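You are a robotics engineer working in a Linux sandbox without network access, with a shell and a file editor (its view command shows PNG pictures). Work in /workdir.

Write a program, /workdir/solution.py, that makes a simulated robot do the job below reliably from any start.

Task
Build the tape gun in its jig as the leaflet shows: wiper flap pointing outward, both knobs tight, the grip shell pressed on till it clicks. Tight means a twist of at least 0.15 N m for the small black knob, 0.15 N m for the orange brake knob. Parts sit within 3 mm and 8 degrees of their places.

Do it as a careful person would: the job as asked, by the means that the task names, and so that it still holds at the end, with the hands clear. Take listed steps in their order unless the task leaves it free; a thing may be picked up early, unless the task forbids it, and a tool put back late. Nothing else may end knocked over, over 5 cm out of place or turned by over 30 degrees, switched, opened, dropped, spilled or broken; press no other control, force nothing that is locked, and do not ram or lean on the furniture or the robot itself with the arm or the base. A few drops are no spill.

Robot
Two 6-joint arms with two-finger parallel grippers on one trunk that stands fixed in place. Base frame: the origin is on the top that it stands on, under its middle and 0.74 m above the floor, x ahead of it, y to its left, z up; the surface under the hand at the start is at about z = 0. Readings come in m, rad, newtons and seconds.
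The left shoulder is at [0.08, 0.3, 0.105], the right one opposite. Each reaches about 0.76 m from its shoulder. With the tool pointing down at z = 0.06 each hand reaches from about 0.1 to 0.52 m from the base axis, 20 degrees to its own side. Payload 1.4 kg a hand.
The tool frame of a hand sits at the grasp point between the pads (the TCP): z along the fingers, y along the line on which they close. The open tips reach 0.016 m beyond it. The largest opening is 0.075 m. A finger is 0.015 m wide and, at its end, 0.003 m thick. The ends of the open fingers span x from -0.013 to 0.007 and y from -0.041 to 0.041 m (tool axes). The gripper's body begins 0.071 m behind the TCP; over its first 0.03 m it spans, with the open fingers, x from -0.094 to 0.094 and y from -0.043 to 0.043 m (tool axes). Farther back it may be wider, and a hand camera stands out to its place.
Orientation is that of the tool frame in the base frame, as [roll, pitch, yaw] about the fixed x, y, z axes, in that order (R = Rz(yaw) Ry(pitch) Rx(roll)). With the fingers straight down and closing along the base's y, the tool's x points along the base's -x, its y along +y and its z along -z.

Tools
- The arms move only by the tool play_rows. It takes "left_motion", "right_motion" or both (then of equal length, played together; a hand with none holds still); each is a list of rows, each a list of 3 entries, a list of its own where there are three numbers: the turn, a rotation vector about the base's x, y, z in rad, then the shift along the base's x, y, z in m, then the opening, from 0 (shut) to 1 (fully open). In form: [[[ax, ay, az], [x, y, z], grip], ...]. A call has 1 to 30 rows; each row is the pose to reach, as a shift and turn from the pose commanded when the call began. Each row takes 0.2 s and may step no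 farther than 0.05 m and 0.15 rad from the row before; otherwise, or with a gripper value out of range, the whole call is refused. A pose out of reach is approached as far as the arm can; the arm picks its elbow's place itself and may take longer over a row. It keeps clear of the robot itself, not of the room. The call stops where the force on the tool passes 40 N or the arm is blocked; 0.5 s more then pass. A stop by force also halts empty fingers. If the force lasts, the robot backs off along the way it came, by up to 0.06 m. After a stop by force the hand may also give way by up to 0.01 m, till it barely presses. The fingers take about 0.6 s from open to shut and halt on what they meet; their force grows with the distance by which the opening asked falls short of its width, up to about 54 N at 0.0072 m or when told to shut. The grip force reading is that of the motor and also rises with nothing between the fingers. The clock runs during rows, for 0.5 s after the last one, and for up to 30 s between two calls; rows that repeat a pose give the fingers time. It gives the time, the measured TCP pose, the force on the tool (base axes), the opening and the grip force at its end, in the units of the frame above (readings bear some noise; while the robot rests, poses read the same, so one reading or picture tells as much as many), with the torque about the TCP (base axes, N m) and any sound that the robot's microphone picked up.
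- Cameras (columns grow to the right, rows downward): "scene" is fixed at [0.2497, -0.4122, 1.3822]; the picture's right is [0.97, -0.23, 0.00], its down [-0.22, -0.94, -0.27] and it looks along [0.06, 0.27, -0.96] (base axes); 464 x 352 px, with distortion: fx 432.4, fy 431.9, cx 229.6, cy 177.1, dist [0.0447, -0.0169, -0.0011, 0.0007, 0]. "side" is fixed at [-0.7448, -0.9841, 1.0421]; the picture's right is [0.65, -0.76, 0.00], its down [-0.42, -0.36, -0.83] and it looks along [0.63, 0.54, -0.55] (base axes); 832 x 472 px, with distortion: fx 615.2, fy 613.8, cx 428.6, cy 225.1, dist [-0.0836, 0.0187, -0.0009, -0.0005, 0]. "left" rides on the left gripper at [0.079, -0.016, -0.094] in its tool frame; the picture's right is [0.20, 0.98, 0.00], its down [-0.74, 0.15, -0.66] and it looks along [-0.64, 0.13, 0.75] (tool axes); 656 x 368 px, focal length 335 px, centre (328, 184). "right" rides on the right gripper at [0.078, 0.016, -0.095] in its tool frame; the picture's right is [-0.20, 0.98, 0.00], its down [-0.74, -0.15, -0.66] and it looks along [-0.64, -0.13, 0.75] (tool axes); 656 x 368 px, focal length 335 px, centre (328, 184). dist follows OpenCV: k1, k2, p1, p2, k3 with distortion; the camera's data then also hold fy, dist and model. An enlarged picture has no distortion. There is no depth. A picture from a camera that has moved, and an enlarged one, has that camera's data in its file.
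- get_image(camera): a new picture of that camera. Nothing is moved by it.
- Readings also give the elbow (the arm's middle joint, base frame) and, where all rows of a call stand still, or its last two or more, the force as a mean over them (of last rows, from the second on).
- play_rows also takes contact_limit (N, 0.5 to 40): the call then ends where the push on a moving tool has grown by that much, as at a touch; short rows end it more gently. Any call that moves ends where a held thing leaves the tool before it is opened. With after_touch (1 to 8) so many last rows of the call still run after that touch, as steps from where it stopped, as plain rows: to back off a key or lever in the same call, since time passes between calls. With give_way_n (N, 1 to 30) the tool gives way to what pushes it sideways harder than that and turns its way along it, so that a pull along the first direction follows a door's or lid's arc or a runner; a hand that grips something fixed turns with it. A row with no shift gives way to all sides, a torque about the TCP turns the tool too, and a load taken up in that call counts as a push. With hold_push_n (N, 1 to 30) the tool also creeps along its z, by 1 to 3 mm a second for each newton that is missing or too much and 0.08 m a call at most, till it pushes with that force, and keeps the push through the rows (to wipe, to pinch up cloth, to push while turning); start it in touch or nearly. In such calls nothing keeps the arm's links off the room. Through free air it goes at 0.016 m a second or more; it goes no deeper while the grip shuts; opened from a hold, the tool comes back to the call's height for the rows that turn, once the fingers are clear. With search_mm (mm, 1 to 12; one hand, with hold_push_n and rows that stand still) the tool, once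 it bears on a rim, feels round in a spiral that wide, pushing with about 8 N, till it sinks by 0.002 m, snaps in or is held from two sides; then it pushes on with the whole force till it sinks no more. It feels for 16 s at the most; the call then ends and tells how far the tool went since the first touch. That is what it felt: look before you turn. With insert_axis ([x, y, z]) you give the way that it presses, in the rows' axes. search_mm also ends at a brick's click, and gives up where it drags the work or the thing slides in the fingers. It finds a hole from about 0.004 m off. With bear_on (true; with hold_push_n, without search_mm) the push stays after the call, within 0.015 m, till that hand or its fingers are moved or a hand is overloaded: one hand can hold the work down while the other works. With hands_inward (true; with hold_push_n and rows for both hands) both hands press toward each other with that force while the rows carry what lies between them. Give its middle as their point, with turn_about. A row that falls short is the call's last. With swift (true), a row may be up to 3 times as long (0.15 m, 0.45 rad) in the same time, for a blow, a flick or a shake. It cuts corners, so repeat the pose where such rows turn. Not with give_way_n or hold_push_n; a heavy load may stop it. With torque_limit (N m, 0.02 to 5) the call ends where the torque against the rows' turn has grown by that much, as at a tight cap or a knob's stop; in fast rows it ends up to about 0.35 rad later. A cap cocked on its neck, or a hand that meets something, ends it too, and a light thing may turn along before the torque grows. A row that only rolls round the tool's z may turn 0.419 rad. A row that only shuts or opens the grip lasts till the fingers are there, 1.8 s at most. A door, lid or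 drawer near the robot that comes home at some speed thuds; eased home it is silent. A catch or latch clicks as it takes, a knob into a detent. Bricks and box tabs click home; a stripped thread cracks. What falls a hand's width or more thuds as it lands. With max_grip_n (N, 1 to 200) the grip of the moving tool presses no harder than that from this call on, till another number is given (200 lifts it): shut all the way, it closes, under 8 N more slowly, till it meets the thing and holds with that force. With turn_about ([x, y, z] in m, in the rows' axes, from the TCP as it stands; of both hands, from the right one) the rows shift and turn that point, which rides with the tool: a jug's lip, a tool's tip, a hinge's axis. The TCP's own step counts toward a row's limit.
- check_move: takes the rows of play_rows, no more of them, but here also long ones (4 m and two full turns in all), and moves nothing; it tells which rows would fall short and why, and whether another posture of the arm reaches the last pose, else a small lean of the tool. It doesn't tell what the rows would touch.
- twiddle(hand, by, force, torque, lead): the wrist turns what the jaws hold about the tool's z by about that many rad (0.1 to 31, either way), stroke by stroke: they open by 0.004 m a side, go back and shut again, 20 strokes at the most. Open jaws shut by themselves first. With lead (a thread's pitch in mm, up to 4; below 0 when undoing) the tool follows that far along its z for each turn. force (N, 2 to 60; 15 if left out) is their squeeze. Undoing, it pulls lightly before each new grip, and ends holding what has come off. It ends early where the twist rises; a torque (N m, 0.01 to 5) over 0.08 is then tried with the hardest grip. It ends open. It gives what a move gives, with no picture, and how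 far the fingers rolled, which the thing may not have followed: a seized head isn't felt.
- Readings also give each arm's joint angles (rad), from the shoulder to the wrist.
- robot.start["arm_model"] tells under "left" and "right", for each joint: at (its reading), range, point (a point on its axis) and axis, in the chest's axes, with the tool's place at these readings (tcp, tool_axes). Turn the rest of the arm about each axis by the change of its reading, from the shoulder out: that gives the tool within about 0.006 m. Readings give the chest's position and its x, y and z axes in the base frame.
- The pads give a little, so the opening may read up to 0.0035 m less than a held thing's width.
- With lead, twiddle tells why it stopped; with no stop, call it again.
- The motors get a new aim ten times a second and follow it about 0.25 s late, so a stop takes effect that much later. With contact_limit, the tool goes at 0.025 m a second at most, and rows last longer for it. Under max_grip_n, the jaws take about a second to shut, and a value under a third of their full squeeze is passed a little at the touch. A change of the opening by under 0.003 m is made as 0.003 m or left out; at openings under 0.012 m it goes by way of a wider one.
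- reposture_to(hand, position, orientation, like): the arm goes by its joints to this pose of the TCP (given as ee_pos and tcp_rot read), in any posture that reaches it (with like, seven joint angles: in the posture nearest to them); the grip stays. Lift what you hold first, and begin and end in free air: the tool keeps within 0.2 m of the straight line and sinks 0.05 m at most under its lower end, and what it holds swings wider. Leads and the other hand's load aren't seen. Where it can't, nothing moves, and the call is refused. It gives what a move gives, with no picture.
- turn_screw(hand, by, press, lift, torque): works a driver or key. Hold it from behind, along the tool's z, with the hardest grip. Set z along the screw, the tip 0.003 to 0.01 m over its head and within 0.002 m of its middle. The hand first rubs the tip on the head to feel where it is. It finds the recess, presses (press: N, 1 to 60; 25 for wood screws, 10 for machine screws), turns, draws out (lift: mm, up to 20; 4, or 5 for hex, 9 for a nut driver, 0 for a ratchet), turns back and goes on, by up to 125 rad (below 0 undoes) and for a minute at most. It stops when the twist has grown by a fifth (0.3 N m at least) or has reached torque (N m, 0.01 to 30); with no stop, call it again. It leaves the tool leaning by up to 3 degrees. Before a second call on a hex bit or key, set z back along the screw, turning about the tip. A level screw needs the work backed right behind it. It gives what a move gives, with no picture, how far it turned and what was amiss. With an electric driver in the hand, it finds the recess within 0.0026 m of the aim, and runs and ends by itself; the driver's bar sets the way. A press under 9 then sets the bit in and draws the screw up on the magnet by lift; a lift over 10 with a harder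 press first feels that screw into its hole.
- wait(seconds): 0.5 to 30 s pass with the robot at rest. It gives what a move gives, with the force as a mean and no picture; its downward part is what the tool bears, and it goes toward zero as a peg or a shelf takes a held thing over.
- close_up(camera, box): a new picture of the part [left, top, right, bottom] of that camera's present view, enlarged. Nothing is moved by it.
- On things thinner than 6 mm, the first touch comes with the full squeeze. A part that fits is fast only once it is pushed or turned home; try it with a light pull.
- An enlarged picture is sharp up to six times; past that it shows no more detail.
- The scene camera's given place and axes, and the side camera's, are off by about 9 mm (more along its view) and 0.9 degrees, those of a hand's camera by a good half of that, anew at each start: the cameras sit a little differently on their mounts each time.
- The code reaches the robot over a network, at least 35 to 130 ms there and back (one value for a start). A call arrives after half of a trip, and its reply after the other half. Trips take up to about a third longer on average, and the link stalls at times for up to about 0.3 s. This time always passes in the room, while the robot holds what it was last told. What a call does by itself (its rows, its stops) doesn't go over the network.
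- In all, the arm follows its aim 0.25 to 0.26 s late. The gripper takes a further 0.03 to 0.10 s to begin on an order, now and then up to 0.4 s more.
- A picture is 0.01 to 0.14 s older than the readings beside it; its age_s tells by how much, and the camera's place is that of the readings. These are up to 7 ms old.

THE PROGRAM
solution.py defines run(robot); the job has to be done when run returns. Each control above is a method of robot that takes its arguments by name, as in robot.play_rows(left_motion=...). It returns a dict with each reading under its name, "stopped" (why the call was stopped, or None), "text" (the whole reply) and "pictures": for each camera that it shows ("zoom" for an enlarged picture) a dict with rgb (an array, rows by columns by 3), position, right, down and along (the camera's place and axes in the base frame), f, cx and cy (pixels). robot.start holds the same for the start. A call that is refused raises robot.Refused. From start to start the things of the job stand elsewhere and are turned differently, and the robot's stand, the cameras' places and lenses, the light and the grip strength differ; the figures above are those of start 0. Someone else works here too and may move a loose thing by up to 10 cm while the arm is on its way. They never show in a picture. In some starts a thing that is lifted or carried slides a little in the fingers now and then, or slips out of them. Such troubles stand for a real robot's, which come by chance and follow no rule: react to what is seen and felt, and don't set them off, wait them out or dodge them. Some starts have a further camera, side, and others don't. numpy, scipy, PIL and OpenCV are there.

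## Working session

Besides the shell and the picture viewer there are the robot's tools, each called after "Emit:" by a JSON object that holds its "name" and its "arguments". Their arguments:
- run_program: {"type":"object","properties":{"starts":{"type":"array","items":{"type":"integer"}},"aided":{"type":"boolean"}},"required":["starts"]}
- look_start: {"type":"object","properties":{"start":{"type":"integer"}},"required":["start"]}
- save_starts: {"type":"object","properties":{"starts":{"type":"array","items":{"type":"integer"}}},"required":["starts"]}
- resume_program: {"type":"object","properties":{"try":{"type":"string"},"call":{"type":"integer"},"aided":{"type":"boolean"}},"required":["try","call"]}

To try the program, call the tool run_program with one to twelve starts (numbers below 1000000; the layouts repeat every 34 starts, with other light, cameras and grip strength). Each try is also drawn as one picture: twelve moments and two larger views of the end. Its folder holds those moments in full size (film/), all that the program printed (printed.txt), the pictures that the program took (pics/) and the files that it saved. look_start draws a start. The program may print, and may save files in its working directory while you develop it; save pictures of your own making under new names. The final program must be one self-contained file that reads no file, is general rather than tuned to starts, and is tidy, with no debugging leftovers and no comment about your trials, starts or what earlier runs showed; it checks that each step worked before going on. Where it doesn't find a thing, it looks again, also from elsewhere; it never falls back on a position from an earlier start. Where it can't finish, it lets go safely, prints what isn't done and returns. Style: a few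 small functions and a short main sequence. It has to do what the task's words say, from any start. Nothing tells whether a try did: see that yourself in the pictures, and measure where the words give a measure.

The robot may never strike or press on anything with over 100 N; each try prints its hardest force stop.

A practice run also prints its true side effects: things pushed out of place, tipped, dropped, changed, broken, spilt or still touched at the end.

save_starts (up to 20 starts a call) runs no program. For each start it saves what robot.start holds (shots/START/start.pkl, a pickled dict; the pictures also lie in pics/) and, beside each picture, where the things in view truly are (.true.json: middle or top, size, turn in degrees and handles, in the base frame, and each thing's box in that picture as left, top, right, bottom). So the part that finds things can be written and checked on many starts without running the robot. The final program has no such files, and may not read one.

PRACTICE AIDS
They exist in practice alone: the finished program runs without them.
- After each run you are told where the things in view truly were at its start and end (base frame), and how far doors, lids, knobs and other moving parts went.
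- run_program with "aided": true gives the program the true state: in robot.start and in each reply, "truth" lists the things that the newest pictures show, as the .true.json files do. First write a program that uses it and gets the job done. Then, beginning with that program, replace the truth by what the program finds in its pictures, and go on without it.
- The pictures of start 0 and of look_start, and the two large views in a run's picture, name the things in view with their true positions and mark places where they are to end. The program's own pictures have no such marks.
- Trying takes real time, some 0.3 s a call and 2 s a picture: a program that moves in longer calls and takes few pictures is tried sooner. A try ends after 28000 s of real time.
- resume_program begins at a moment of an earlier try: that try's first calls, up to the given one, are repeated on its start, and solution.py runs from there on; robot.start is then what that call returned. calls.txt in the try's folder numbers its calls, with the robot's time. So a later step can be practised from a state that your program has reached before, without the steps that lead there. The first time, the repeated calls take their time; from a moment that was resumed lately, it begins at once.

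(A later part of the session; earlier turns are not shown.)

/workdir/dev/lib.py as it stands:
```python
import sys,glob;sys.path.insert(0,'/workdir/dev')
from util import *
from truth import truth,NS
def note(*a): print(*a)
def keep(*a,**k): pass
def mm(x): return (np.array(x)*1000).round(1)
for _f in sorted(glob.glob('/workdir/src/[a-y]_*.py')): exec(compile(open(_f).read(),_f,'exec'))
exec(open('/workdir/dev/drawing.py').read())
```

```bash
cd /workdir && cat src/f_finding.py src/g_cell.py
```

```text
# ---------------------------------------------------------------- finding things by colour

# Shades as log(red / green), log(green / blue) and log(green), each less that of the table.
SHADES = [('table', 0, 0, 0), ('table', 0, 0, -.35), ('wood', .07, .32, .25), ('wood', .07, .28, -.05),
          ('yellow', .12, .9, .2), ('yellow', .2, 1.2, -.3), ('orange', .22, .45, .1), ('orange', .28, .42, -.5),
          ('orange', .45, .6, -.1), ('orange', .6, .7, -.6), ('red', .9, 0, -.6), ('red', .7, 0, -1),
          ('green', -.75, -.05, .1), ('green', -.65, 0, -.6), ('white', -.08, -.18, .4), ('grey', -.13, -.23, -.15),
          ('black', -.05, -.15, -.7), ('black', -.02, -.08, -1.2)]
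CODE = dict(table=0, wood=1, yellow=2, orange=4, red=8, green=16, white=32, grey=64, black=128)
CODE.update(amber=1 | 4, brass=1 | 2 | 4, dark=64 | 128, neutral=32 | 64 | 128, any=255)


def top_view(pictures):
    """One photo that looks straight down from the camera of these pictures, at a millimetre to the pixel.

    The later pictures are enlarged parts of the first, and are brought to its brightness."""
    x, y, z = pictures[0]['position']
    view = dict(position=(x, y, z), right=(0, -1, 0), down=(-1, 0, 0), along=(0, 0, -1), f=z * 1000,
                cx=(.8 - y) * 1000, cy=(.95 - x) * 1000)
    lens = lambda p: np.array([[p['f'], 0, p['cx'] - .5], [0, p['f'], p['cy'] - .5], [0, 0, 1]]) @ [p['right'], p['down'], p['along']]
    warp = lambda p, image: cv2.warpPerspective(image, lens(view) @ np.linalg.inv(lens(p)), (1600, 1100))
    whole = warp(pictures[0], np.maximum(pictures[0]['rgb'], 1))
    view['rgb'] = whole.copy()
    for picture in pictures[1:]:
        tile, inside = warp(picture, picture['rgb']), warp(picture, np.full(picture['rgb'].shape[:2], 255, np.uint8)) == 255
        if inside.any():
            gain = np.median((whole[inside][::7] + 1.) / (tile[inside][::7] + 1.), axis=0)
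            view['rgb'][inside] = np.clip(tile[inside] * gain, 1, 255)
    return Photo(view)


def colour_codes(rgb):
    """The code of each pixel's colour."""
    r, g, b = np.log(rgb + np.float32(12)).transpose(2, 0, 1)
    tones = np.dstack([r - g, g - b, .4 * g])
    tan = (abs(tones[..., 0] - .12) < .15) & (abs(tones[..., 1] - .35) < .2)
    tones -= np.median(tones[tan][::5], axis=0) if tan.any() else 0
    shades = np.float32([s[1:] for s in SHADES]) * np.float32([1, 1, .4])
    nearest = np.array([(row @ shades.T - (shades ** 2).sum(1) / 2).argmax(1) for row in tones])
    return np.uint8([CODE[s[0]] for s in SHADES])[nearest] * cv2.erode(np.uint8(rgb.any(2)), np.ones((7, 7)))


def sketch(photo, shape, T, colour, border):
    """The colour codes that a shape at T would show, and the corner of this sketch in the photo."""
    T = inv(photo.T) @ T
    faces = [(corners, colour) for corners in shape.solids]
    faces += [(corners, own) for corners, own in shape.patches if inv(T)[2, 3] > corners[0, 2]]
    faces = [(np.clip(photo.project(apply(T, corners)), -500, photo.size + 500), own) for corners, own in faces]
    corner = np.min([uv.min(0) for uv, _ in faces], axis=0).astype(int) - border
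    size = np.max([uv.max(0) for uv, _ in faces], axis=0).astype(int) + border + 1 - corner
    codes = np.zeros(size[::-1], np.uint8)
    for uv, own in faces:
        cv2.fillConvexPoly(codes, cv2.convexHull(np.int32((uv - corner) * 16)), CODE[own], shift=4)
    return codes, corner


def window(image, corner, size):
    return cv2.warpAffine(image, np.float32([[1, 0, -corner[0]], [0, 1, -corner[1]]]), tuple(map(int, size)), flags=cv2.INTER_NEAREST)


def blank(photo, codes, shape, T, colour, margin):
    """Takes out of the codes what a known shape explains."""
    drawn, corner = sketch(photo, shape, T, colour, margin)
    for code in np.unique(drawn)[1:]:
        mask = cv2.dilate(np.uint8(drawn == code), np.ones((2 * margin + 1,) * 2, np.uint8))
        codes &= ~(window(mask, -corner, photo.size) * code)


def likeness(photo, codes, shape, T, colour, span):
    """How well the colours fit the shape within span pixels of T, and where they fit best."""
    drawn, corner = sketch(photo, shape, T, colour, 6)
    seen = window(codes, corner - span, np.array(drawn.shape[::-1]) + 2 * span)
    grown = [cv2.dilate(np.uint8(drawn > 0), np.ones((k, k), np.uint8)) for k in (3, 11)]
    around = grown[1] - grown[0]
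    areas = {code: (drawn == code).sum() for code in np.unique(drawn) if 0 < code < 255}
    score = -.5 * cv2.matchTemplate(np.float32(seen & (255 - CODE[colour]) > 0), np.float32(around / around.sum()), cv2.TM_CCORR)
    for code, area in areas.items():
        pattern = (drawn == code) / np.sqrt(area) / np.sqrt(list(areas.values())).sum()
        pattern = pattern - (code == CODE[colour]) * around / around.sum()
        score = score + cv2.matchTemplate(np.float32(seen & code > 0), np.float32(pattern), cv2.TM_CCORR)
    v, u = np.array(np.unravel_index(score.argmax(), score.shape)) - span
    scale = 1 - apply(T, np.vstack(shape.solids))[:, 2].mean() / photo.T[2, 3]
    return score.max(), shift(-v * scale / 1000, -u * scale / 1000) @ T


def best_match(photo, codes, shape, colour, lies, floor=lambda p: 0., doubt=lambda T: 0.):
    """The score and the pose of the best likeness over all blobs of this colour; lies are the poses to try."""
    blobs = cv2.morphologyEx(np.uint8(codes & CODE[colour] > 0), cv2.MORPH_OPEN, np.ones((2, 2), np.uint8))
    _, _, stats, middles = cv2.connectedComponentsWithStats(cv2.dilate(blobs, np.ones((5, 5), np.uint8)))
    corners = np.vstack(shape.solids)
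    reach = np.ptp(corners, axis=0).max() * 1000
    best = 0., None
    for (_, _, width, height, area), uv in zip(stats[1:], middles[1:]):
        if not reach ** 2 / 16 < area < reach ** 2 * 6 + 5000:
            continue
        ray = photo.T[:3, :3] @ np.r_[(uv - photo.centre) / photo.f, 1]
        level = lambda z: photo.T[:3, 3] + ray * (photo.T[2, 3] - z)
        for lie in lies:
            middle = apply(lie, corners.min(0) + np.ptp(corners, axis=0) / 2)
            T = shift(*level(middle[2] + floor(level(middle[2]))) - middle) @ lie
            score, T = likeness(photo, codes, shape, T, colour, int(.4 * max(width, height, reach)))
            best = max(best, (score - .08 * (lie[2, 2] < .9) - doubt(T), T), key=lambda m: m[0])
    return best


def resting(T, height, tilt):
    """The trust in the pose T of a thing that lies on the table, whose height and tilt may be off by so much."""
    move = adjoint(pose(T[:3, :3]))
    return move.T @ weights(.01, .01, height, tilt, tilt, .2) @ move


def refined(photo, shape, T):
    """The fit of a resting shape, moved along the table till its edges agree with the photo."""
    found = fit([photo], shape, inv(photo.T) @ T, resting(T, 1e-5, 1e-4), WIDE[3:])
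    return found._replace(T=photo.T @ found.T)


# ---------------------------------------------------------------- the work place

Way = namedtuple('Way', 'cost T')
Plan = namedtuple('Plan', 'cost arm grasp source goal relay')
BACK = .045
PARKINGS = 1.45, .5, 2.2


class Cell:
    """The robot and what is known of the things before it."""

    def __init__(self, robot):
        self.robot = robot
        self.arms = [Arm(robot, hand) for hand in SIDE]
        self.parts = tape_gun_parts()
        self.jig = self.leaflet = None
        self.trying, self.failed = None, []

    def seat(self, part):
        return self.jig @ part.seat

    def perch(self, part):
        """Where a part stays when it is let go on its post, before it is fastened."""
        return shift(z=part.perch) @ self.seat(part)

    def relief(self, without=None):
        things = [(ROBOT, np.eye(4))] + [(p.shape, p.T) for p in self.parts if p is not without and p.T is not None]
        if self.jig is not None:
            things += [(JIG, self.jig), (REST, self.jig), (WALL, self.jig)]
        if self.leaflet is not None:
            things.append((STAND, self.leaflet))
        return Relief(things)

    def failures(self, arm, T):
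        """How often a step went wrong with this arm at about this pose."""
        return sum(other is arm and distance(T, bad) < .03 and angle(T, bad) < .3 for other, bad in self.failed)

    def is_free(self, arm, T):
        return arm.slack(T) > .02 and self.relief().room(arm.placed(T, hand_points(arm.hand, JAWS))) > 2

    def covers(self, arm, camera, without=None):
        """What may hide edges from the camera of this arm."""
        things = [(p.shape, inv(camera) @ p.T, .001) for p in self.parts if p is not without and p.T is not None]
        if arm.load:
            things.append((arm.load.part.shape, inv(arm.mount()) @ arm.load.T, .003))
        if without is not None:
            things.append((JIG, inv(camera) @ self.jig, -.001))
        return things + [arm.fingers()]


def raised(arm, T, z):
    """Joint angles with the tool lifted to the height z, tilted outward as far as the reach asks."""
    p = np.r_[T[:2, 3], max(z, T[2, 3])]
    out = (p - foot(arm.hand)) * (1, 1, 0)
    out /= np.linalg.norm(out)
    for k in range(24):
        lifted = pose(rot(np.cross(out, (0, 0, .05 * k))) @ T[:3, :3], p - out * .004 * k)
        if arm.slack(lifted) > .02:
            return arm.joints(lifted)
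    return arm.joints(T) if arm.slack(T) > -1 else arm.aim


def routes(arm, start, goal):
    """Lists of joint angles that lead from the present aim to the goal: low and direct ones first."""
    end = arm.joints(goal)
    for reach in None, .33, .26:
        for z in 0, .05, .08, .1, .13, .16, .19, .22, .26:
            a, b = raised(arm, start, z), raised(arm, goal, z)
            over = [] if reach is None else [raised(arm, aimed(foot(arm.hand) + reach * np.r_[np.cos(q[0]), np.sin(q[0]), 0], q[0], .2), max(z, .13))
                                             for q in (a, b)]
            yield [arm.aim, a, *over, b, end]


def crowding(arm, corners, points, relief):
    """How much a route lacks of the room that it should keep, which is less near its ends."""
    ends, lack = [arm.tool(q) for q in (corners[0], corners[-1])], 0
    for a, b in zip(corners, corners[1:]):
        for t in np.linspace(0, 1, int(abs(b - a).max() / .025) + 2):
            T = arm.tool(a + (b - a) * t)
            away = min(np.linalg.norm((T - end)[:2, 3]) + .05 * angle(T, end) for end in ends)
            placed = arm.placed(T, points)
            room = relief.room(placed) * (placed[:, 2].min() > min(.012 if arm.load else .058, 2 * away - .002))
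            lack += max(0, min(4, 1 + int(away / .008)) - room) ** 2
    return lack


def drive(cell, arm, goal, limit=np.inf):
    """Takes the tool to the pose goal over all that is in the way, and no higher than needed.

    It stays where it is if every route is more crowded than limit."""
    if arm.slack(goal) < -.02:
        raise Trouble('a pose is out of the reach of the %s arm' % arm.hand)
    relief, points = cell.relief(), hand_points(arm.hand, arm.opening)
    if arm.load:
        points = np.vstack([points, apply(arm.load.T, arm.load.part.skin)])
    lack, corners = np.inf, None
    for route in routes(arm, arm.tool(arm.aim), goal):
        lack, corners = min((lack, corners), (crowding(arm, route, points, relief), route), key=lambda r: r[0])
        if not lack:
            break
    note('   travel lack', lack) if lack else None  #DEV
    if lack > limit:
        raise Trouble('the %s arm has no free way' % arm.hand)
    legs = [arm.steps(a, b) + [b] for a, b in zip(corners, corners[1:]) if abs(b - a).max() > .004]
    reply = arm.play([q for leg in legs for q in leg] + [corners[-1]] * 2)
    arm.rests, arm.parked = 0, False
    if reply['stopped'] or distance(arm.tool(), goal) > .025:
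        raise Trouble('the %s arm was held up on its way' % arm.hand)


def waiting_pose(arm, yaw):
    return aimed(foot(arm.hand) + (.24 * np.cos(yaw), .24 * np.sin(yaw), .2), yaw, .2)


def park(cell, arm, yaw=PARKINGS[0]):
    T = waiting_pose(arm, yaw * SIDE[arm.hand])
    if arm.parked != yaw and cell.is_free(arm, T):
        drive(cell, arm, T)
        arm.parked = yaw


def travel(cell, arm, goal, limit=np.inf):
    """Takes the tool to the pose goal, with the other arm out of the way."""
    for other in cell.arms:
        if other is not arm:
            park(cell, other)
    drive(cell, arm, goal, limit)


def measure_mount(arm):
    """Finds the camera's true place on the hand from the outline of the open fingers."""
    shape, nominal, photo = finger_shape(arm.opening), inv(MOUNT[arm.hand]), arm.photo()
    T = max((photo.slide(shape, shift(z=dz) @ nominal, 40) for dz in np.linspace(-.015, .015, 7)), key=lambda s: s[0])[1]
    T = pose(nominal[:3, :3], T[:3, 3])
    found = fit([photo], shape, T, weights(*[.006] * 3, *[.007] * 3), (8, 6, 4, 3, 3, 2, 2), prior=nominal)
    arm.seen_mount = inv(found.T)
    arm.mount_weight = np.linalg.cholesky(np.linalg.inv(np.linalg.inv(found.information + np.eye(6)) + PLAY / 4)).T
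    arm.errors[:6] = untwist(nominal @ arm.seen_mount)
    note('mount', arm.hand, round(found.share, 2), (arm.errors[:6] * 1000).round(1))  #DEV
    return found.share > .5


def sight_jig(cell, arm, photo, span=0):
    """Corrects the arm by a photo of the jig; span is how many pixels it may be off. Tells whether it was seen."""
    camera = arm.camera()
    covers, expected = cell.covers(arm, camera), inv(camera) @ cell.jig
    T = expected
    if span:
        rolls = np.linspace(-.09, .09, 7) if span > 40 else [0]
        T = max((photo.slide(JIG, turn(z=a) @ expected, span, covers) for a in rolls), key=lambda s: s[0])[1]
    loose = weights(*[.01] * 3, *[.03] * 3)
    found = fit([photo], JIG, T, loose, WIDE if span else WIDE[2:], covers)
    if found.share < .35 or found.count < 60:
        note('   jig not seen', found.share, found.count)  #DEV
        return False
    move = adjoint(arm.mount() @ found.T)
    before = arm.tool()  #DEV
    arm.learn(cell.jig @ inv(found.T), move @ np.linalg.inv(found.information / 4 + loose) @ move.T)
    keep('jig', photo, JIG, found, covers, d=(arm.tool() - before)[:3, 3])  #DEV
    return True


def calibration_poses(cell, arm, count):
    """Tool poses from which the hand camera sees the jig, with the joints as different as can be."""
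    relief, points, random = cell.relief(), hand_points(arm.hand, JAWS), np.random.default_rng(0)
    middle = apply(cell.jig, np.array([0, .03, .03]))
    out = middle - foot(arm.hand)
    choices = []
    for _ in range(700):
        yaw = np.arctan2(out[1], out[0]) + random.uniform(-1.7, 1.7)
        T = aimed(middle, yaw, random.uniform(-.3, .6), random.uniform(-.25, .25))
        camera = T @ arm.mount()
        T[:3, 3] += middle - apply(camera, np.r_[random.uniform(-.05, .05), random.uniform(-.04, .02), random.uniform(.24, .45)])
        near = min(np.linalg.norm((T[:3, 3] - foot(arm.hand))[:2]), np.linalg.norm(T[:2, 3]) + .03)
        if T[2, 3] > .1 and near > .2 and arm.slack(T) > .12 and relief.room(arm.placed(T @ shift(z=.025), points)) == 4 and arm.joints(T)[2] < .6:
            choices.append((T, np.r_[arm.joints(T), 6 * T[:3, 3]]))
    picked = [min(choices, key=lambda c: abs(c[1][5]) + 10 * abs(np.linalg.norm(c[0][:3, 3] - middle) - .2))]
    while len(picked) < count:
        picked.append(max(choices, key=lambda c: min(np.linalg.norm(c[1] - p[1]) for p in picked)))
    tour = picked[:1]
    while len(tour) < count:
        tour.append(min((p for p in picked if all(p is not t for t in tour)), key=lambda p: np.linalg.norm(p[1] - tour[-1][1])))
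    return [T for T, _ in tour]


def calibrate(cell, arm):
    for T in calibration_poses(cell, arm, 10):
        try:
            travel(cell, arm, T, 0)
        except Trouble:
            continue
        sight_jig(cell, arm, arm.photo(), 80 if len(arm.views) < 4 else 30)
    if len(arm.views) < 5:
        raise Trouble('the %s hand camera does not find the jig' % arm.hand)


# ---------------------------------------------------------------- planning

def gape(grasp, spare):
    return min(JAWS, grasp.width + 2 * spare)


def best_way(cell, arm, part, grasp, place, relief, rise=0.):
    """The cheapest tool pose for this grasp of the part at place, over the part's like poses; None if there is none.

    With a rise, the part is to be lowered from that far above."""
    ways = []
    for lean in (0,) if rise else grasp.leans:
        leaning = grasp.T @ shift(z=.012 - abs(lean) * grasp.width * .6) @ turn(x=lean) @ shift(z=-.012)
        for spin in part.turns:
            T = place @ spin @ leaning
            slack = arm.slack(T) if T[2, 2] < -.48 and abs(T[2, 1]) < .3 else -1
            if slack > .05:
                slack = min(slack, arm.slack(T @ shift(z=-BACK)) + .02, arm.slack(shift(z=rise + .012) @ T))
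            if slack > .05:
                q = arm.joints(T)
                strain = .15 * q[5] ** 2 + 8 * max(0, .2 - slack) + 10 * max(0, q[2] - .6)
                ways.append(Way(strain + 10 * abs(lean) + 2 * cell.failures(arm, T), T))
    points, best = hand_points(arm.hand, gape(grasp, .004 if rise else .007)), None
    for way in sorted(ways, key=lambda w: w.cost):
        if best and best.cost < way.cost:
            break
        placed = arm.placed(way.T, points)
        room = min(relief.room(placed - way.T[:3, 2] * back) for back in (0, BACK / 2, BACK)) * (placed[:, 2].min() > 0)
        cost = way.cost + (np.inf, 2., .6, .15, 0.)[room]
        if room and (best is None or cost < best.cost):
            best = Way(cost, way.T)
    return best


def options(cell, part, place, relief, rise=0., among=None):
    """The arms and grasps that can hold the part at place, each with its best way; costs add to those of among."""
    among = [(arm, grasp, Way(grasp.cost, None)) for arm in cell.arms for grasp in part.holds] if among is None else among
    found = [(arm, grasp, best_way(cell, arm, part, grasp, place, relief, rise), before) for arm, grasp, before in among]
    return [(arm, grasp, Way(way.cost + before.cost, (way.T, before.T))) for arm, grasp, way, before in found if way]


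def free_spots(cell, part, relief, groups):
    """Free places on the table, those first that are handiest for an arm of each group."""
    known = [p.T[:2, 3] for p in cell.parts if p.T is not None] + [foot(hand)[:2] for hand in SIDE]
    table = ConvexHull(known + list(apply(cell.jig, at(rect(-.12, .15, -.2, .3), 0))[:, :2])).equations
    radius = np.linalg.norm(apply(pose(part.T[:3, :3]), part.skin)[:, :2], axis=1).max() + .005
    around = at(np.vstack([circle(0, 0, radius * k, 36) for k in (0, .3, .6, .8, 1)]), .001)
    spots = [np.array([x, y, 0]) for x in np.arange(.1, .56, .02) for y in np.arange(-.5, .51, .02)]
    spots = [p for p in spots if (table[:, :2] @ p[:2] + table[:, 2]).max() < 0 and relief.room(around + p) == 4]
    spots.sort(key=lambda p: sum(min(abs(np.linalg.norm(p - foot(arm.hand)) - .33) for arm in group) for group in groups)
               + .1 * np.linalg.norm(p - part.T[:3, 3]))
    apart = []
    for p in spots:
        if all(np.linalg.norm(p - other) > .05 for other in apart):
            apart.append(p)
    return apart[:40]


def cheapest(found):
    return min(found, key=lambda option: option[2].cost, default=None)


def relays(cell, part, relief, lies, onward):
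    """Plans that lay the part down in one of these lies where one of the onward grasps can take it."""
    plans, taking = [], options(cell, part, part.T, relief)
    groups = [{option[0] for option in group} for group in (onward, taking)]
    for tried, spot in enumerate(free_spots(cell, part, relief, groups) if all(groups) else ()):
        if plans and tried > 4:
            break
        for place in (shift(*spot) @ lie for lie in lies):
            first = cheapest(options(cell, part, place, relief, .001, taking))
            second = first and cheapest(options(cell, part, place, relief, 0, onward))
            if second:
                arm, grasp, (cost, (goal, (source, _))) = first
                plans.append(Plan(cost + second[2].cost + 1, arm, grasp, source, goal, place))
    return plans


def make_plan(cell, part):
    """How to take the part to its seat, or else to a place on the table from where it can go on."""
    relief = cell.relief(part)
    holds = [(arm, grasp, Way(grasp.cost, None)) for arm in cell.arms for grasp in part.holds]
    seating = options(cell, part, shift(z=part.perch * .7) @ cell.seat(part), relief, part.rise, [hold for hold in holds if hold[1].seats])
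    plans = [Plan(cost, arm, grasp, source, goal, None)
             for arm, grasp, (cost, (source, (goal, _))) in options(cell, part, part.T, relief, 0, seating)]
    if min((plan.cost for plan in plans), default=np.inf) > 4.5:
        plans += relays(cell, part, relief, [lie for lie in part.lies if lie[2, 2] > .9], seating)
    if not plans and abs(part.T[2, 2]) < .5:
        lie = shift(z=-(part.skin @ part.T[2, :3]).min()) @ pose(part.T[:3, :3])
        plans = relays(cell, part, relief, spun([lie], 12), [hold for hold in holds if -.7 < hold[1].T[2, 2] < -.6])
    if not plans:
        raise Trouble('no grasp takes the %s to its place' % part.name)
    return min(plans, key=lambda plan: plan.cost)
```

```bash
cd /workdir && cat src/g_survey.py src/z_main.py
```

```text
# ---------------------------------------------------------------- looking about

def scene_view(robot):
    """A top view of the table, put together from enlarged pictures of the scene camera."""
    pictures = [robot.get_image(camera='scene')['pictures']['scene']]
    size = np.tile(pictures[0]['rgb'].shape[1::-1], 2)
    for u in 0, .32, .64:
        for v in 0, .32, .64:
            box = (np.array([u, v, u + .36, v + .36]) * size).round().astype(int).tolist()
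            pictures.append(robot.close_up(camera='scene', box=box)['pictures']['zoom'])
    keep_scene(pictures)  #DEV
    return top_view(pictures)


def hand_view(arm):
    photo = arm.photo()
    (cx, cy), (right, down, along, position) = photo.centre + .5, arm.camera()[:3].T
    return top_view([dict(rgb=photo.rgb, f=photo.f, cx=cx, cy=cy, right=right, down=down, along=along, position=position)])


def find_leaflet(photo, codes, jig):
    """The pose of the leaflet's lower edge: the side of the largest white sheet that faces the jig."""
    outlines = lambda mask: cv2.findContours(mask, cv2.RETR_EXTERNAL, cv2.CHAIN_APPROX_NONE)[0]
    white = cv2.morphologyEx(np.uint8(codes == CODE['white']), cv2.MORPH_CLOSE, np.ones((9, 9)))
    white = cv2.drawContours(white, outlines(white), -1, 1, cv2.FILLED)
    core = cv2.morphologyEx(white, cv2.MORPH_OPEN, np.ones((61, 61)))
    sheet = max(outlines(white & cv2.dilate(core, np.ones((31, 31)))), key=cv2.contourArea, default=())
    if len(sheet) < 600:
        return None
    points = apply(photo.T, at((sheet[:, 0] - photo.centre) / 1000, photo.T[2, 3]))
    best = 0, None
    for a in np.arange(-.5, .5, .005):
        T = jig @ turn(z=a)
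        x, y, _ = apply(inv(T), points).T
        edge = abs(x - np.percentile(x, 8)) < .002
        best = max(best, (edge.sum(), T @ shift(x[edge].mean(), (y[edge].min() + y[edge].max()) / 2)), key=lambda b: b[0])
    note('leaflet', best[0])  #DEV
    return best[1] if best[0] > 300 else None


def blank_robot(cell, photo, codes):
    for arm in cell.arms:
        blank(photo, codes, arm.body(), np.eye(4), 'neutral', 12)
    blank(photo, codes, ROBOT, np.eye(4), 'neutral', 15)
    blank(photo, codes, Shape().block(rect(-400, -50, -1000, 1000), 0, 1), np.eye(4), 'any', 1)


def find_fixtures(cell, photo, codes):
    """Finds the jig and the leaflet where they are not yet known."""
    if cell.jig is None:
        score, T = best_match(photo, codes, JIG, 'dark', spun([np.eye(4)], 60))
        note('jig', round(score, 2))  #DEV
        if score > .6:
            cell.jig = refined(photo, JIG, refined(photo, JIG, T).T).T
    if cell.jig is not None and cell.leaflet is None:
        cell.leaflet = find_leaflet(photo, codes, cell.jig)


def blank_fixtures(cell, photo, codes, sought):
    """Leaves only what the jig, the room and the parts that are not sought do not explain."""
    blank(photo, codes, JIG, cell.jig, 'neutral', 3)
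    blank(photo, codes, REST, cell.jig, 'amber', 3)
    blank(photo, codes, Shape().block(rect(440, 900, -1000, 1000), 0, 1), cell.jig, 'any', 1)
    if cell.leaflet is not None:
        blank(photo, codes, STAND, cell.leaflet, 'any', 4)
    for part in cell.parts:
        if part.T is not None and part not in sought:
            blank(photo, codes, part.shape, part.T, 'any', 5)


def floor_under(cell, part, point):
    """The height at which a part rests near this point: on the rest, the jig's base or the table."""
    point = apply(inv(cell.jig), np.r_[point[:2], .004])[None]
    return (.015 if part.name == 'cover' else .008) if REST.contains(point)[0] else .0115 * BASE.contains(point)[0]


def find_parts(cell, photo, codes, parts):
    """Looks for these parts, the clearest first; one that shows where it is known to be keeps its pose."""
    def search(part):
        doubt = lambda T: .25 * sum(np.linalg.norm(apply(T, part.skin.mean(0)) - p) < .02 for p in part.missed_at)
        return best_match(photo, codes, part.shape, part.colour, part.lies, lambda p: floor_under(cell, part, p), doubt)

    matches = {part: search(part) for part in parts}
    while matches:
        part = max(matches, key=lambda p: matches[p][0] - .3 * ('roller' in p.name))
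        score, T = matches.pop(part)
        if score < (.55 if part.T is None else .7):
            continue
        T = max((refined(photo, part.shape, T @ guise) for guise in part.guises[:3]), key=lambda f: f.share).T
        if abs(T[2, 2]) < .5:  # What has toppled off the rest lies with its foot toward it.
            T = min((T @ over for over in part.flips), key=lambda T: distance(T, cell.jig @ shift(-.03, .224)))
        if part.T is None or np.linalg.norm(part.middle() - apply(T, part.skin.mean(0))) > .018:
            note('found', part.name, round(score, 2), mm(T[:3, 3]), round(T[2, 2], 1))  #DEV
            part.T = T
        blank(photo, codes, part.shape, T, 'any', 2)
        matches.update({p: search(p) for p, (_, place) in matches.items()
                        if CODE[p.colour] & CODE[part.colour] or place is not None and distance(place, T) < .1})


def take_in(cell, photo, parts):
    codes = colour_codes(photo.rgb)
    blank_robot(cell, photo, codes)
    find_fixtures(cell, photo, codes)
    if cell.jig is not None:
        blank_fixtures(cell, photo, codes, parts)
        find_parts(cell, photo, codes, parts)


def survey(cell):
    """Brings the places of the loose parts up to date, with the arms parked in turn elsewhere while something is missing."""
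    loose = [part for part in cell.parts if not part.seated]
    for yaw in PARKINGS:
        for arm in cell.arms:
            park(cell, arm, yaw)
        take_in(cell, scene_view(cell.robot), loose)
        if cell.leaflet is not None and all(part.T is not None for part in loose):
            return
    if cell.leaflet is None:
        raise Trouble('the jig and its leaflet are not in view')


def search_by_hand(cell, part):
    """Looks over the table with the hand cameras till the part shows."""
    for arm in cell.arms:
        for reach, yaw in [(.33, a) for a in (.9, .3, -.3, -.9)] + [(.2, a) for a in (-1.3, -.4, .5, 1.4)]:
            yaw *= SIDE[arm.hand]
            T = aimed(foot(arm.hand) + (reach * np.cos(yaw), reach * np.sin(yaw), .17), yaw, -.15)
            if part.T is None and cell.is_free(arm, T):
                travel(cell, arm, T)
                take_in(cell, hand_view(arm), [part])
    if part.T is None:
        raise Trouble('the %s is nowhere to be seen' % part.name)
# ---------------------------------------------------------------- the job

def get_ready(cell):
    if cell.jig is not None: return  #DEV
    for arm in cell.arms:
        arm.play(arm.steps(arm.aim, raised(arm, arm.tool(), .19)))
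        drive(cell, arm, waiting_pose(arm, arm.q[0]))
        park(cell, arm)
        measure_mount(arm)
    survey(cell)
    for arm in cell.arms:
        calibrate(cell, arm)
    checkpoint(cell, 'ready')  #DEV


def free_hands(cell):
    """Puts back what a hand still holds, and draws the fingers out of the work."""
    for arm in cell.arms:
        if arm.load:
            put_down(cell, arm, *arm.load.part.origin)
        elif not arm.parked and arm.tool()[2, 3] < .13:
            arm.aim = arm.q
            arm.jaws(arm.opening + .012)
            arm.move(arm.tool() @ shift(z=-.02))


def locate(cell, part):
    """Finds out where the part is now; one that has been in the fingers may already be on its post."""
    survey(cell)
    seen = part.T
    if part.origin and (seen is None or np.linalg.norm((seen - cell.seat(part))[:2, 3]) < .04):
        check_post(cell, part)
    part.T = seen if part.T is None else part.T
    if part.T is None:
        search_by_hand(cell, part)


def advance(cell, part):
    """Takes the next step with a part; tells whether it is done."""
    if not part.seated:
        locate(cell, part)
    if not part.seated:
        plan = pick(cell, part)
        if plan.relay is not None:
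            put_down(cell, plan.arm, plan.relay, plan.goal)
            return False
        put_on(cell, plan.arm, plan.goal)
        checkpoint(cell, 'on ' + part.name)  #DEV
    if 'knob' in part.name:
        tighten(cell, part)
    if 'shell' in part.name:
        press_home(cell, part)
    return True


def install(cell, part):
    for attempt in range(10):
        try:
            cell.trying = None
            if attempt:
                free_hands(cell)
            if advance(cell, part):
                return
        except Trouble as trouble:
            note('TROUBLE', trouble)  #DEV
            print('[%d]' % _state['n'], trouble)  #DEV
            cell.failed += [cell.trying] if cell.trying else []
    raise Trouble('the %s is not fitted' % part.name)


def clear_away(cell):
    for step in [lambda: free_hands(cell)] + [lambda arm=arm: park(cell, arm) for arm in cell.arms]:
        try:
            step()
        except Trouble as trouble:
            print('While clearing away:', trouble)


def run(robot):
    robot = Logged(robot)  #DEV
    cell = Cell(robot)
    todo = list(cell.parts)
    try:
        todo = resumed(cell, todo)  #DEV
        get_ready(cell)
        while todo:
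            install(cell, todo[0])
            checkpoint(cell, 'done ' + todo[0].name)  #DEV
            todo.pop(0)
        print('The tape gun is built.')
    except Trouble as trouble:
        print('Stopped: %s. Not done: %s.' % (trouble, ', '.join(part.name for part in todo)))
    clear_away(cell)
```

```bash
cd /workdir && cat src/h_steps.py
```

```text
# ---------------------------------------------------------------- handling

def measure_part(cell, arm, part, photo, near):
    """The pose of a resting part as the hand camera shows it close to the pose near, or None if it is not there."""
    camera = arm.camera()
    covers, expected = cell.covers(arm, camera, part), inv(camera) @ near
    trust = resting(near, .004, .03) + weights(9, 9, 9, 9, 9, .001 if part.round else 9)
    starts = [photo.slide(part.shape, expected @ guise, 36, covers)[1] for guise in part.guises]
    rough = [fit([photo], part.shape, T, trust, WIDE[2:], covers) for T in starts]
    T = best_fit(rough).T
    zoom = arm.close_up(photo, apply(T, part.skin))
    found = polished(zoom, part.shape, [T, expected] + starts, trust, covers, part.guises)
    keep(part.name, zoom, part.shape, found, covers, d=(camera @ found.T - near)[:3, 3], z=(camera @ found.T)[:3, 2])  #DEV
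    return camera @ found.T if found.share > .5 and found.count > 60 else None


def measure_load(arm, photo):
    """Measures how the part sits in the fingers, where it may have slid or swung."""
    part, held, _ = arm.load
    view, move, covers = inv(arm.mount()), adjoint(held), [arm.fingers()]
    trust = move.T @ weights(.003, .001, .003, .02, .06, .01) @ move + weights(9, 9, 9, 9, 9, .001 if part.round else 9)
    swung = [photo.slide(part.shape, view @ turn(y=a) @ held, 45, covers)[1] for a in (0, .15, -.15, .3, -.3, .5, -.5)]
    rough = [fit([photo], part.shape, T, trust, WIDE[2:], covers) for T in swung]
    zoom = arm.close_up(photo, np.vstack([apply(T, part.skin) for T in (view @ held, best_fit(rough).T)]))
    found = polished(zoom, part.shape, [view @ held] + [f.T for f in rough], trust, covers, [np.eye(4)])
    keep('held', zoom, part.shape, found, covers, d=untwist(inv(view) @ found.T @ inv(held)))  #DEV
    if found.share < .42:
        raise Trouble('the %s does not sit in the fingers as it should' % part.name)
    arm.load = arm.load._replace(T=inv(view) @ found.T)


def grounded(cell, arm, part, T):
    """Corrects the arm's height by a part that it has seen at T on the bare table; gives the part's true pose."""
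    points, camera = apply(T, part.skin), arm.camera()
    if abs(points[:, 2].min()) > .02 or any(floor_under(cell, part, p) for p in circle(*points[:, :2].mean(0), .04)):
        return T
    move = adjoint(pose(arm.tool()[:3, :3].T))
    arm.learn(shift(z=-points[:, 2].min()) @ camera, move @ np.diag([.01, .01, .0015, .03, .03, .03]) ** 2 @ move.T)
    return arm.camera() @ inv(camera) @ T


def viewpoints(cell, point):
    """Up to two arms and tool poses from which a hand camera looks at this point from close by and from different sides."""
    arms, found = sorted(cell.arms, key=lambda arm: abs(np.linalg.norm(point - foot(arm.hand)) - .33)), []
    for back, tilt, swing, arm in product((.08, .13, .2), (.1, .45, .8), (.6, -.6, 0, 1.3, -1.3), arms):
        out = point - foot(arm.hand)
        T = aimed(point, np.arctan2(out[1], out[0]) + swing, tilt) @ shift(z=-back)
        if len(found) < 2 and all(angle(T, other) > .8 for _, other in found) and cell.is_free(arm, T):
            found.append((arm, T))
    return found


def inspect(cell, part, near):
    """The pose of a part close to the pose near, as new viewpoints show it; None if it is not there."""
    part.T, found = near, None
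    for arm, T in viewpoints(cell, part.middle()):
        if found is None:
            arm.jaws(JAWS)
            travel(cell, arm, T)
            photo = arm.photo()
            sight_jig(cell, arm, photo, 20)
            found = measure_part(cell, arm, part, photo, near)
    part.T = found
    return found


def like_pose(part, place, held, near):
    """The tool pose nearest to near that holds the part (at held in the tool) in one of its like poses at place."""
    place = min((place @ over for over in part.flips), key=lambda T: -T[:3, 2] @ (near @ held)[:3, 2])
    if part.round:
        R = place[:3, :3].T @ near[:3, :3] @ held[:3, :3]
        return place @ turn(z=np.arctan2(R[1, 0] - R[0, 1], R[0, 0] + R[1, 1])) @ inv(held)
    return min((place @ spin @ inv(held) for spin in part.turns), key=lambda T: angle(T, near))


def plan_for(cell, part):
    """A plan for the part, if need be after a closer look."""
    try:
        return make_plan(cell, part)
    except Trouble:
        place = part.middle()
        if inspect(cell, part, part.T) is None:
            raise missed(part, place)
        return make_plan(cell, part)


def missed(part, place):
    part.T, part.missed_at = None, part.missed_at + [place]
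    return Trouble('the %s is not where it was' % part.name)


def approach(cell, part):
    """Brings a hand over the part and measures it there; gives the plan and the tool pose for the grasp."""
    plan = None
    for _ in range(6):
        plan = plan or plan_for(cell, part)
        arm, cell.trying = plan.arm, (plan.arm, plan.source)
        note(part.name, arm.hand, 'cost %.1f' % plan.cost, 'relay' * (plan.relay is not None), plan.source[:3, 2], plan.goal[:3, 2])  #DEV
        arm.jaws(JAWS)
        travel(cell, arm, plan.source @ shift(z=-BACK))
        held, found = inv(plan.source) @ part.T, measure_part(cell, arm, part, arm.photo(), part.T)
        if found is None:
            raise missed(part, part.middle())
        part.T = grounded(cell, arm, part, found)
        T = like_pose(part, part.T, held, plan.source)
        room = cell.relief(part).room(arm.placed(T, hand_points(arm.hand, gape(plan.grasp, .007))))
        if not room or arm.slack(T) < .03 or angle(T, plan.source) > .6:
            plan = None
        elif distance(T @ held, arm.tool() @ shift(z=BACK) @ held) > .012 or angle(T, plan.source) > .3:
            plan = plan._replace(source=T)
        else:
            return plan, T
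    raise Trouble('there is no good way to the %s' % part.name)


def pick(cell, part):
    """Takes the part up; gives the plan for it."""
    plan, T = approach(cell, part)
    arm, grasp = plan.arm, plan.grasp
    arm.jaws(gape(grasp, .007))
    arm.settle(T @ shift(z=-.022))
    arm.move(T, .005)
    arm.settle(T, .012, 12)
    arm.jaws(0, max_grip_n=200)
    note('   shut', mm(arm.opening), mm(untwist(inv(T) @ arm.tool())), arm.force)  #DEV
    if abs(arm.opening - grasp.width + .0015) > .004:
        raise Trouble('the fingers missed the %s' % part.name)
    arm.load, arm.heard = Load(part, inv(like_pose(part, part.T, inv(grasp.T), T)) @ part.T, arm.opening), ''
    on_post = np.linalg.norm((part.T - cell.seat(part))[:2, 3]) < .01 and part.T[2, 3] > part.seat[2, 3] - .004
    lift = max(.015, on_post * (part.seat[2, 3] + part.rise + .01 - part.T[2, 3]))
    part.origin, part.T, part.missed_at = (part.T, T), None, []
    arm.move(shift(z=lift) @ arm.tool(arm.aim), .005)
    cell.trying = arm, plan.goal
    return plan


def let_go(arm, spare):
    """Opens the fingers, once they no longer pull or push, and draws them back."""
    arm.settle(arm.tool(), .012, 10)
    (part, held, width), arm.load = arm.load, None
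    part.T = arm.tool() @ held
    arm.jaws(width + 2 * spare)
    arm.move(arm.tool(arm.aim) @ shift(z=-BACK))


def put_down(cell, arm, place, near):
    """Stands the held part at place, with the tool about as at near."""
    part = arm.load.part
    travel(cell, arm, shift(z=.018) @ like_pose(part, place, arm.load.T, near))
    try:
        measure_load(arm, arm.photo())
    except Trouble:
        pass
    T = like_pose(part, place, arm.load.T, near)
    arm.settle(shift(z=.008) @ T)
    arm.wiggle(shift(z=-.005) @ T, 0, 16)
    note('   put', mm(untwist(inv(T) @ arm.tool())), arm.force)  #DEV
    let_go(arm, .007)
    part.T = place


def align(cell, arm, near, nudge):
    """Brings the held part just over its post, or by nudge beyond it as the camera looks; gives the tool's pose with the part seated."""
    part, ahead = arm.load.part, arm.camera()[:2, 2]
    for k in range(4):
        photo = arm.photo()
        measure_load(arm, photo)
        sight_jig(cell, arm, photo, 0 if k else 20)
        seated = shift(*nudge * ahead / np.linalg.norm(ahead)) @ like_pose(part, cell.seat(part), arm.load.T, near)
        off, lowest = (arm.tool() @ arm.load.T - seated @ arm.load.T)[:2, 3], shift(z=part.perch + .001) @ seated
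        note('   off', mm(off), 'tool', mm(untwist(inv(shift(z=part.rise + .004) @ seated) @ arm.tool())))  #DEV
        if arm.slack(lowest) < 0 or not cell.relief().room(arm.placed(lowest, hand_points(arm.hand, arm.opening + .002))):
            raise Trouble('the %s has slid too far in the fingers' % part.name)
        if k and np.linalg.norm(off) < .0012 and angle(seated, arm.tool()) < .015:
            break
        arm.settle(shift(z=part.rise + .004) @ seated)
    return seated


def lower(arm, seated, top, bottom):
    """Works the held part down its post from the height top to bottom; tells whether it got there."""
    offset = lambda: (arm.tool() @ arm.load.T - seated @ arm.load.T)[:3, 3]
    arm.wiggle(shift(z=max(top - .009, bottom - .005)) @ seated, .003, 20)
    note('   in', mm(offset()), arm.force)  #DEV
    for _ in range(12):
        before = offset()[2]
        if before < bottom + .0025 or np.linalg.norm(offset()[:2]) > .006:
            break
        for radius in 0, .0045, .006:
            arm.wiggle(shift(z=max(before - (.009 if radius else .016), bottom - .006)) @ seated, radius, 30 if radius else 12)
            note('   down', radius, mm(offset()), arm.force)  #DEV
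            if offset()[2] < max(before - .004, bottom + .0025):
                break
        else:
            break
    return offset()[2] < bottom + .0035 and np.linalg.norm(offset()[:2]) < .0045


def sits(cell, part, T):
    """Whether the pose T is that of the part on its post, fastened or not."""
    if T is None:
        return False
    place = cell.seat(part)
    T = like_pose(part, T, np.eye(4), place)
    aside, up = np.linalg.norm((T - place)[:2, 3]), T[2, 3] - place[2, 3]
    note('   placed', mm([aside, up, angle(T, place)]), truth_of(part, cell))  #DEV
    askew = np.arccos(min(1, T[2, 2])) if 'knob' in part.name else angle(T, place)
    return aside < .003 and -.0035 < up < part.perch + .003 and askew < .11


def check_post(cell, part, found=None):
    """Marks the part as seated if it was found on its post, or shows there from elsewhere."""
    if sits(cell, part, found) or sits(cell, part, inspect(cell, part, cell.perch(part))):
        part.T, part.seated = cell.perch(part), True
    return part.seated


def put_on(cell, arm, near):
    """Slips the held part over its post and sees that it stays there."""
    part = arm.load.part
    travel(cell, arm, shift(z=part.rise + .01) @ like_pose(part, cell.seat(part), arm.load.T, near))
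    for nudge in 0, 0, .002, -.002:
        seated = align(cell, arm, near, nudge)
        if lower(arm, seated, part.rise, part.perch):
            break
        arm.move(shift(z=max(0, seated[2, 3] + part.rise + .01 - arm.tool()[2, 3])) @ arm.tool(), .005)
    else:
        raise Trouble('the %s does not go on' % part.name)
    let_go(arm, .004)
    photo = arm.photo()
    sight_jig(cell, arm, photo)
    if not check_post(cell, part, measure_part(cell, arm, part, photo, cell.perch(part))):
        raise Trouble('the %s does not sit on its post' % part.name)


# ---------------------------------------------------------------- fastening

STRIDE = .12


def knob_arc(cell, part):
    """The arm and the tool poses for the best clockwise stroke on a knob."""
    relief, best = cell.relief(part), (0, None, [])
    for arm in cell.arms:
        for grasp in part.holds:
            points, arc = hand_points(arm.hand, gape(grasp, .006)), []
            for a in np.arange(0, 11, STRIDE):
                T = shift(z=.0015) @ cell.seat(part) @ turn(z=-a) @ grasp.T
                free = min(arm.slack(T), arm.slack(T @ shift(z=-.03))) > .08 and arm.joints(T)[2] < .75
                arc = (arc + [T])[-31:] if free and not cell.failures(arm, T) and relief.room(arm.placed(T, points)) else []
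                best = max(best, (len(arc) / (1 + grasp.cost), arm, arc), key=lambda b: b[0])
    if len(best[2]) < 7:
        raise Trouble('there is no room to turn the %s' % part.name)
    return best[1:]


def stroke(arm, arc, end, width, pace):
    """Takes a new grip at the start of the arc and follows it to its pose number end; gives the turn made and whether the knob held."""
    here = lambda: min(range(len(arc)), key=lambda i: angle(arc[i], arm.tool()))
    arm.play(arm.straight(arc[here()]) + [arm.joints(T) for T in arc[here()::-1]])
    arm.settle(arc[0], .016, 10)
    arm.jaws(0, max_grip_n=40)
    if abs(arm.opening - width) > .004:
        raise Trouble('the fingers missed the knob')
    rows = [a @ twist(untwist(inv(a) @ b) * t) for a, b in zip(arc, arc[1:end + 1]) for t in np.arange(1, pace + 1) / pace]
    reply = arm.play([arm.joints(T) for T in rows], torque_limit=.25)
    made = here() * STRIDE
    note('   stroke %.2f' % made, mm(arm.opening), reply[arm.hand + '_moment'], arm.force)  #DEV
    arm.jaws(width + .012)
    return made, 'torque' in (reply['stopped'] or '')


def tighten(cell, part):
    """Screws a knob down till it holds against a slow stroke with a new grip, and sees that it is down."""
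    (arm, arc), width = knob_arc(cell, part), part.holds[0].width
    cell.trying = arm, arc[0]
    note('arc', arm.hand, len(arc), arc[0][:3, 2])  #DEV
    arm.jaws(width + .012)
    travel(cell, arm, arc[0] @ shift(z=-.03))
    sight_jig(cell, arm, arm.photo(), 20)
    arm.settle(arc[0] @ shift(z=-.02))
    arm.move(arc[0], .005)
    turned, holds = 0, 0
    while holds < 2:
        made, held = stroke(arm, arc, 6 if holds else len(arc) - 1, width, 4 if holds else 1)
        turned, holds = turned + max(made, .5), holds + 1 if held else 0
        if turned > 60:
            raise Trouble('the %s does not come tight' % part.name)
    arm.move(arm.tool(arm.aim) @ shift(z=-.03))
    photo = arm.photo()
    sight_jig(cell, arm, photo)
    found = measure_part(cell, arm, part, photo, cell.seat(part))
    note('   tight after %.1f' % turned, found is not None and mm((found - cell.seat(part))[:3, 3]), truth_of(part, cell))  #DEV
    if (turned < 25) if found is None else (found[2, 3] > cell.seat(part)[2, 3] + .003):
        raise Trouble('the %s sticks before it is down' % part.name)
    part.T = cell.seat(part)


def press_home(cell, part):
    """Presses the shell with shut fingers, harder and harder, till it clicks."""
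    for y in 0, 25, -25:
        if any('snap' in arm.heard or 'click' in arm.heard for arm in cell.arms):
            return
        tips = [(arm, grasp, Way(grasp.cost, None)) for arm in cell.arms for grasp in grasps((0, y, 17), 0, 15, yaws=(0, 90))]
        found = options(cell, part, cell.seat(part), cell.relief(part), .001, tips)
        if not found:
            continue
        arm, _, (_, (T, _)) = min(found, key=lambda o: o[2].cost)
        arm.jaws(0, max_grip_n=20)
        travel(cell, arm, shift(z=.025) @ T)
        sight_jig(cell, arm, arm.photo(), 20)
        arm.settle(shift(z=.008) @ T)
        for depth in np.arange(0, .11, .005):
            stopped = arm.move(shift(z=-depth) @ T, .002)['stopped']
            if stopped or arm.heard.count('snap') or arm.force[2] > 36 or np.linalg.norm((arm.tool() - T)[:2, 3]) > .008:
                break
        note('   pressed', mm(depth), mm(untwist(inv(T) @ arm.tool())), arm.force)  #DEV
        arm.move(shift(z=.025) @ T)
    raise Trouble('the %s does not click' % part.name)
```

```bash
cd /workdir && cat dev/offline.py dev/plans.py dev/lg.sh dev/calls.py build.sh; ls dev; ls runs/030_start120 | head -50
```

```text
exec(open('/workdir/dev/lib.py').read())
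class Fake:
    def __init__(s,st): s.start=pickle.load(open(f'/workdir/shots/{st if st<40 else st%34}/start.pkl','rb'))
def fake_cell(st):
    cell=Cell(Fake(st));T=truth(st)
    cell.jig=true_pose(T['frame']) if 'frame' in T else shift(.396,.192)@turn(z=-np.pi/4)
    cell.leaflet=true_pose(T['leaflet']) if 'leaflet' in T else None
    for p in cell.parts: p.T=true_pose(T[NS[TN[p.name]]])
    w=cell.parts[2]
    if abs(w.T[2,2])<.5: w.T=min((w.T@o for o in w.flips),key=lambda T:distance(T,cell.jig@shift(-.03,.224)))
    return cell
def load_scene(run,k=1):
    d=pickle.load(open(run+'/scene%d.pkl'%k,'rb'))
    for p in d['tiles']: p['rgb']=cv2.imdecode(p['png'],1)
    f=Fake.__new__(Fake);f.start=d['reading']
    return top_view(d['tiles']),Cell(f)
def shot_scene(st):
    c=fake_cell(st);p=dict(c.robot.start['pictures']['scene'])
    K=np.array([[p['f'],0,p['cx']-.5],[0,p['fy'],p['cy']-.5],[0,0,1]]);K2=K.copy();K2[1,1]=p['f']
    p['rgb']=cv2.undistort(p['rgb'],K,np.array(p['dist']),None,K2)
    return top_view([p]),[a.q for a in c.arms]
def mkphoto(d):
    p=Photo(dict(rgb=cv2.imdecode(d['png'],1),f=d['f'],cx=d['centre'][0]+.5,cy=d['centre'][1]+.5,right=(1,0,0),down=(0,1,0),along=(0,0,1),position=(0,0,0)));p.zoom=d['zoom'];return p
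def hovers(name=None):
    for f in sorted(glob.glob('/workdir/runs/025_*/hover.pkl')):
        for h in pickle.load(open(f,'rb')):
            if name in (None,h['name']): h['run']=f.split('/')[-2];yield h
lut=np.zeros((256,3),np.uint8)
for k,v in {0:(120,100,70),1:(200,170,100),2:(255,255,0),4:(255,128,0),8:(255,0,0),16:(0,200,100),32:(255,255,255),64:(128,128,140),128:(0,0,0)}.items(): lut[k]=v
def saved_fits(pattern='029_*',tags=None):
    for run in sorted(glob.glob('/workdir/runs/'+pattern)):
        last=None
        for f in sorted(glob.glob(run+'/fits/*.pkl')):
            d=pickle.load(open(f,'rb'))
            if d['tag'] not in('jig','held'): last=d['tag']
            d['part']=last;d['id']=run.split('start')[1]+':'+str(int(f[-7:-4]))
            if d['tag']!='jig' and (tags is None or last in tags):
                cs=[]
                for solids,T,g in d['covers']:
                    s=Shape()
                    for c in solids: s.hull(c*1000)
                    cs.append((s,T,g))
                d['covers']=cs;yield d
def replays(pattern='029_*',tags=None):
    """saved fits together with their base photo"""
    logs={}
    for d in saved_fits(pattern,tags):
        st,k=d['id'].split(':');run=glob.glob('/workdir/runs/'+pattern.split('_')[0]+'_start'+st)[0]
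        if run not in logs:
            import re
            logs[run]=(loadlog(run),{int(m[2]):int(m[1]) for m in re.finditer(r'\[(\d+)\]\s+fit (\d+)',open(run+'/log.txt').read())})
        log,ns=logs[run];n=ns[int(k)]
        e=[e for e in log if e['call']=='get_image' and e['n']<=n and e['kw']['camera']!='scene'][-1]
        d['photo']=Photo(loadpic(e['file']));d['zoomed']=mkphoto(d)
        if d['tag']=='held':
            d['view']=d['covers'][0][1];d['held']=inv(twist(np.array(d['kw']['d'])))@inv(d['view'])@d['T']
        yield d
exec(open('/workdir/dev/offline.py').read())
import time
for st in map(int,sys.argv[1:]):
    cell=fake_cell(st);out=[];t=time.time()
    for part in cell.parts:
        if abs(part.T[2,2])<.5 and st!=13: part.T[2,3]=.008
        s=''
        try:
            for k in range(4):
                p=make_plan(cell,part);s+='%s%.1f'%(p.arm.hand[0],p.cost)
                if p.relay is None: break
                part.T=p.relay;s+='>'
        except Trouble as e: s+='NONE:'+part.name
        part.T=cell.seat(part);part.seated=True
        if 'knob' in part.name:
            try: arm,arc=knob_arc(cell,part);s+='(%s%d %.0f°)'%(arm.hand[0],len(arc),np.degrees(np.arccos(-arc[0][2,2])))
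            except Trouble: s+='(NOARC)'
        out.append(s)
    print(st,' '.join(out),'%.0fs'%(time.time()-t),flush=True)
#!/bin/bash
# lg.sh run from to
awk -v a=$2 -v b=$3 '{n=substr($1,2)+0; if (n>=a && n<=b) print}' /workdir/runs/$1/log.txt | grep -v "checkpoint" | sed 's/  */ /g; s/\[ /[/g; s/; the commanded pose is now the measured one//' | cut -c1-${4:-170}
import sys,json,numpy as np
run,a,b=sys.argv[1],int(sys.argv[2]),int(sys.argv[3])
for l in open(run+'/log.jsonl'):
    e=json.loads(l)
    if a<=e['n']<=b and e['call'] not in('get_image','close_up'):
        h='left' if 'left_motion' in e['kw'] else 'right';r=e['r'];rows=e['kw'].get(h+'_motion',[[0,[0,0,0],0]])
        print(e['n'],h[0],len(rows),np.round(rows[-1][1],3),'t',r['time_s'],r[h+'_ee_pos'],np.round(r[h+'_joint angles'],2)[[0,1,3,4,5,6]],r[h+'_force'],r[h+'_opening'],[x[:150] for x in r['text'].split('\n') if not x.startswith(('left_','right_','chest','time_s','left joints','right joints'))])
#!/bin/bash
# build.sh -> final solution (no dev lines);  build.sh dev [checkpoint] -> logging build;  build.sh dev/x.py -> experiment
cd /workdir
if [ -z "$1" ]; then cat src/[a-z]_*.py | grep -v '#DEV' > solution.py
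elif [ "$1" = dev ]; then cat src/[a-z]_*.py dev/harness.py > solution.py; [ -n "$2" ] && echo "RESUME = '/workdir/$2'" >> solution.py
else cat src/[a-z]_*.py dev/harness.py "$@" > solution.py; fi
python3 -m py_compile solution.py && wc -l solution.py
__pycache__
bundle.py
cal10.pkl
calls.py
dims.py
drawing.py
edit.py
exp1.py
exp2.py
exp3.py
exp4.py
fingerfit.py
fits.py
guard.py
harness.py
jigfit.pkl
jigfit2.pkl
jigmodel.py
jigposes.pkl
kin.py
kin0.py
kincal.py
knobfit.py
lg.sh
lib.py
logger.py
mont.py
offline.py
partfit.py
plans.py
refit.py
t.py
t2.py
table.py
truth.py
util.py
vis.py
x1.py
x2.py
x3.py
x4.py
x5.py
x6.py
x7.py
calls.txt
ck_ready.pkl
film
film.png
fits
log.jsonl
log.txt
pics
printed.txt
scene1.pkl
scene10.pkl
scene11.pkl
scene12.pkl
scene13.pkl
scene14.pkl
scene15.pkl
scene16.pkl
scene17.pkl
scene18.pkl
scene19.pkl
scene2.pkl
scene20.pkl
scene21.pkl
scene22.pkl
scene23.pkl
scene24.pkl
scene25.pkl
scene26.pkl
scene27.pkl
scene28.pkl
scene29.pkl
scene3.pkl
scene30.pkl
scene31.pkl
scene32.pkl
scene33.pkl
scene4.pkl
scene5.pkl
scene6.pkl
scene7.pkl
scene8.pkl
scene9.pkl
solution.py
```

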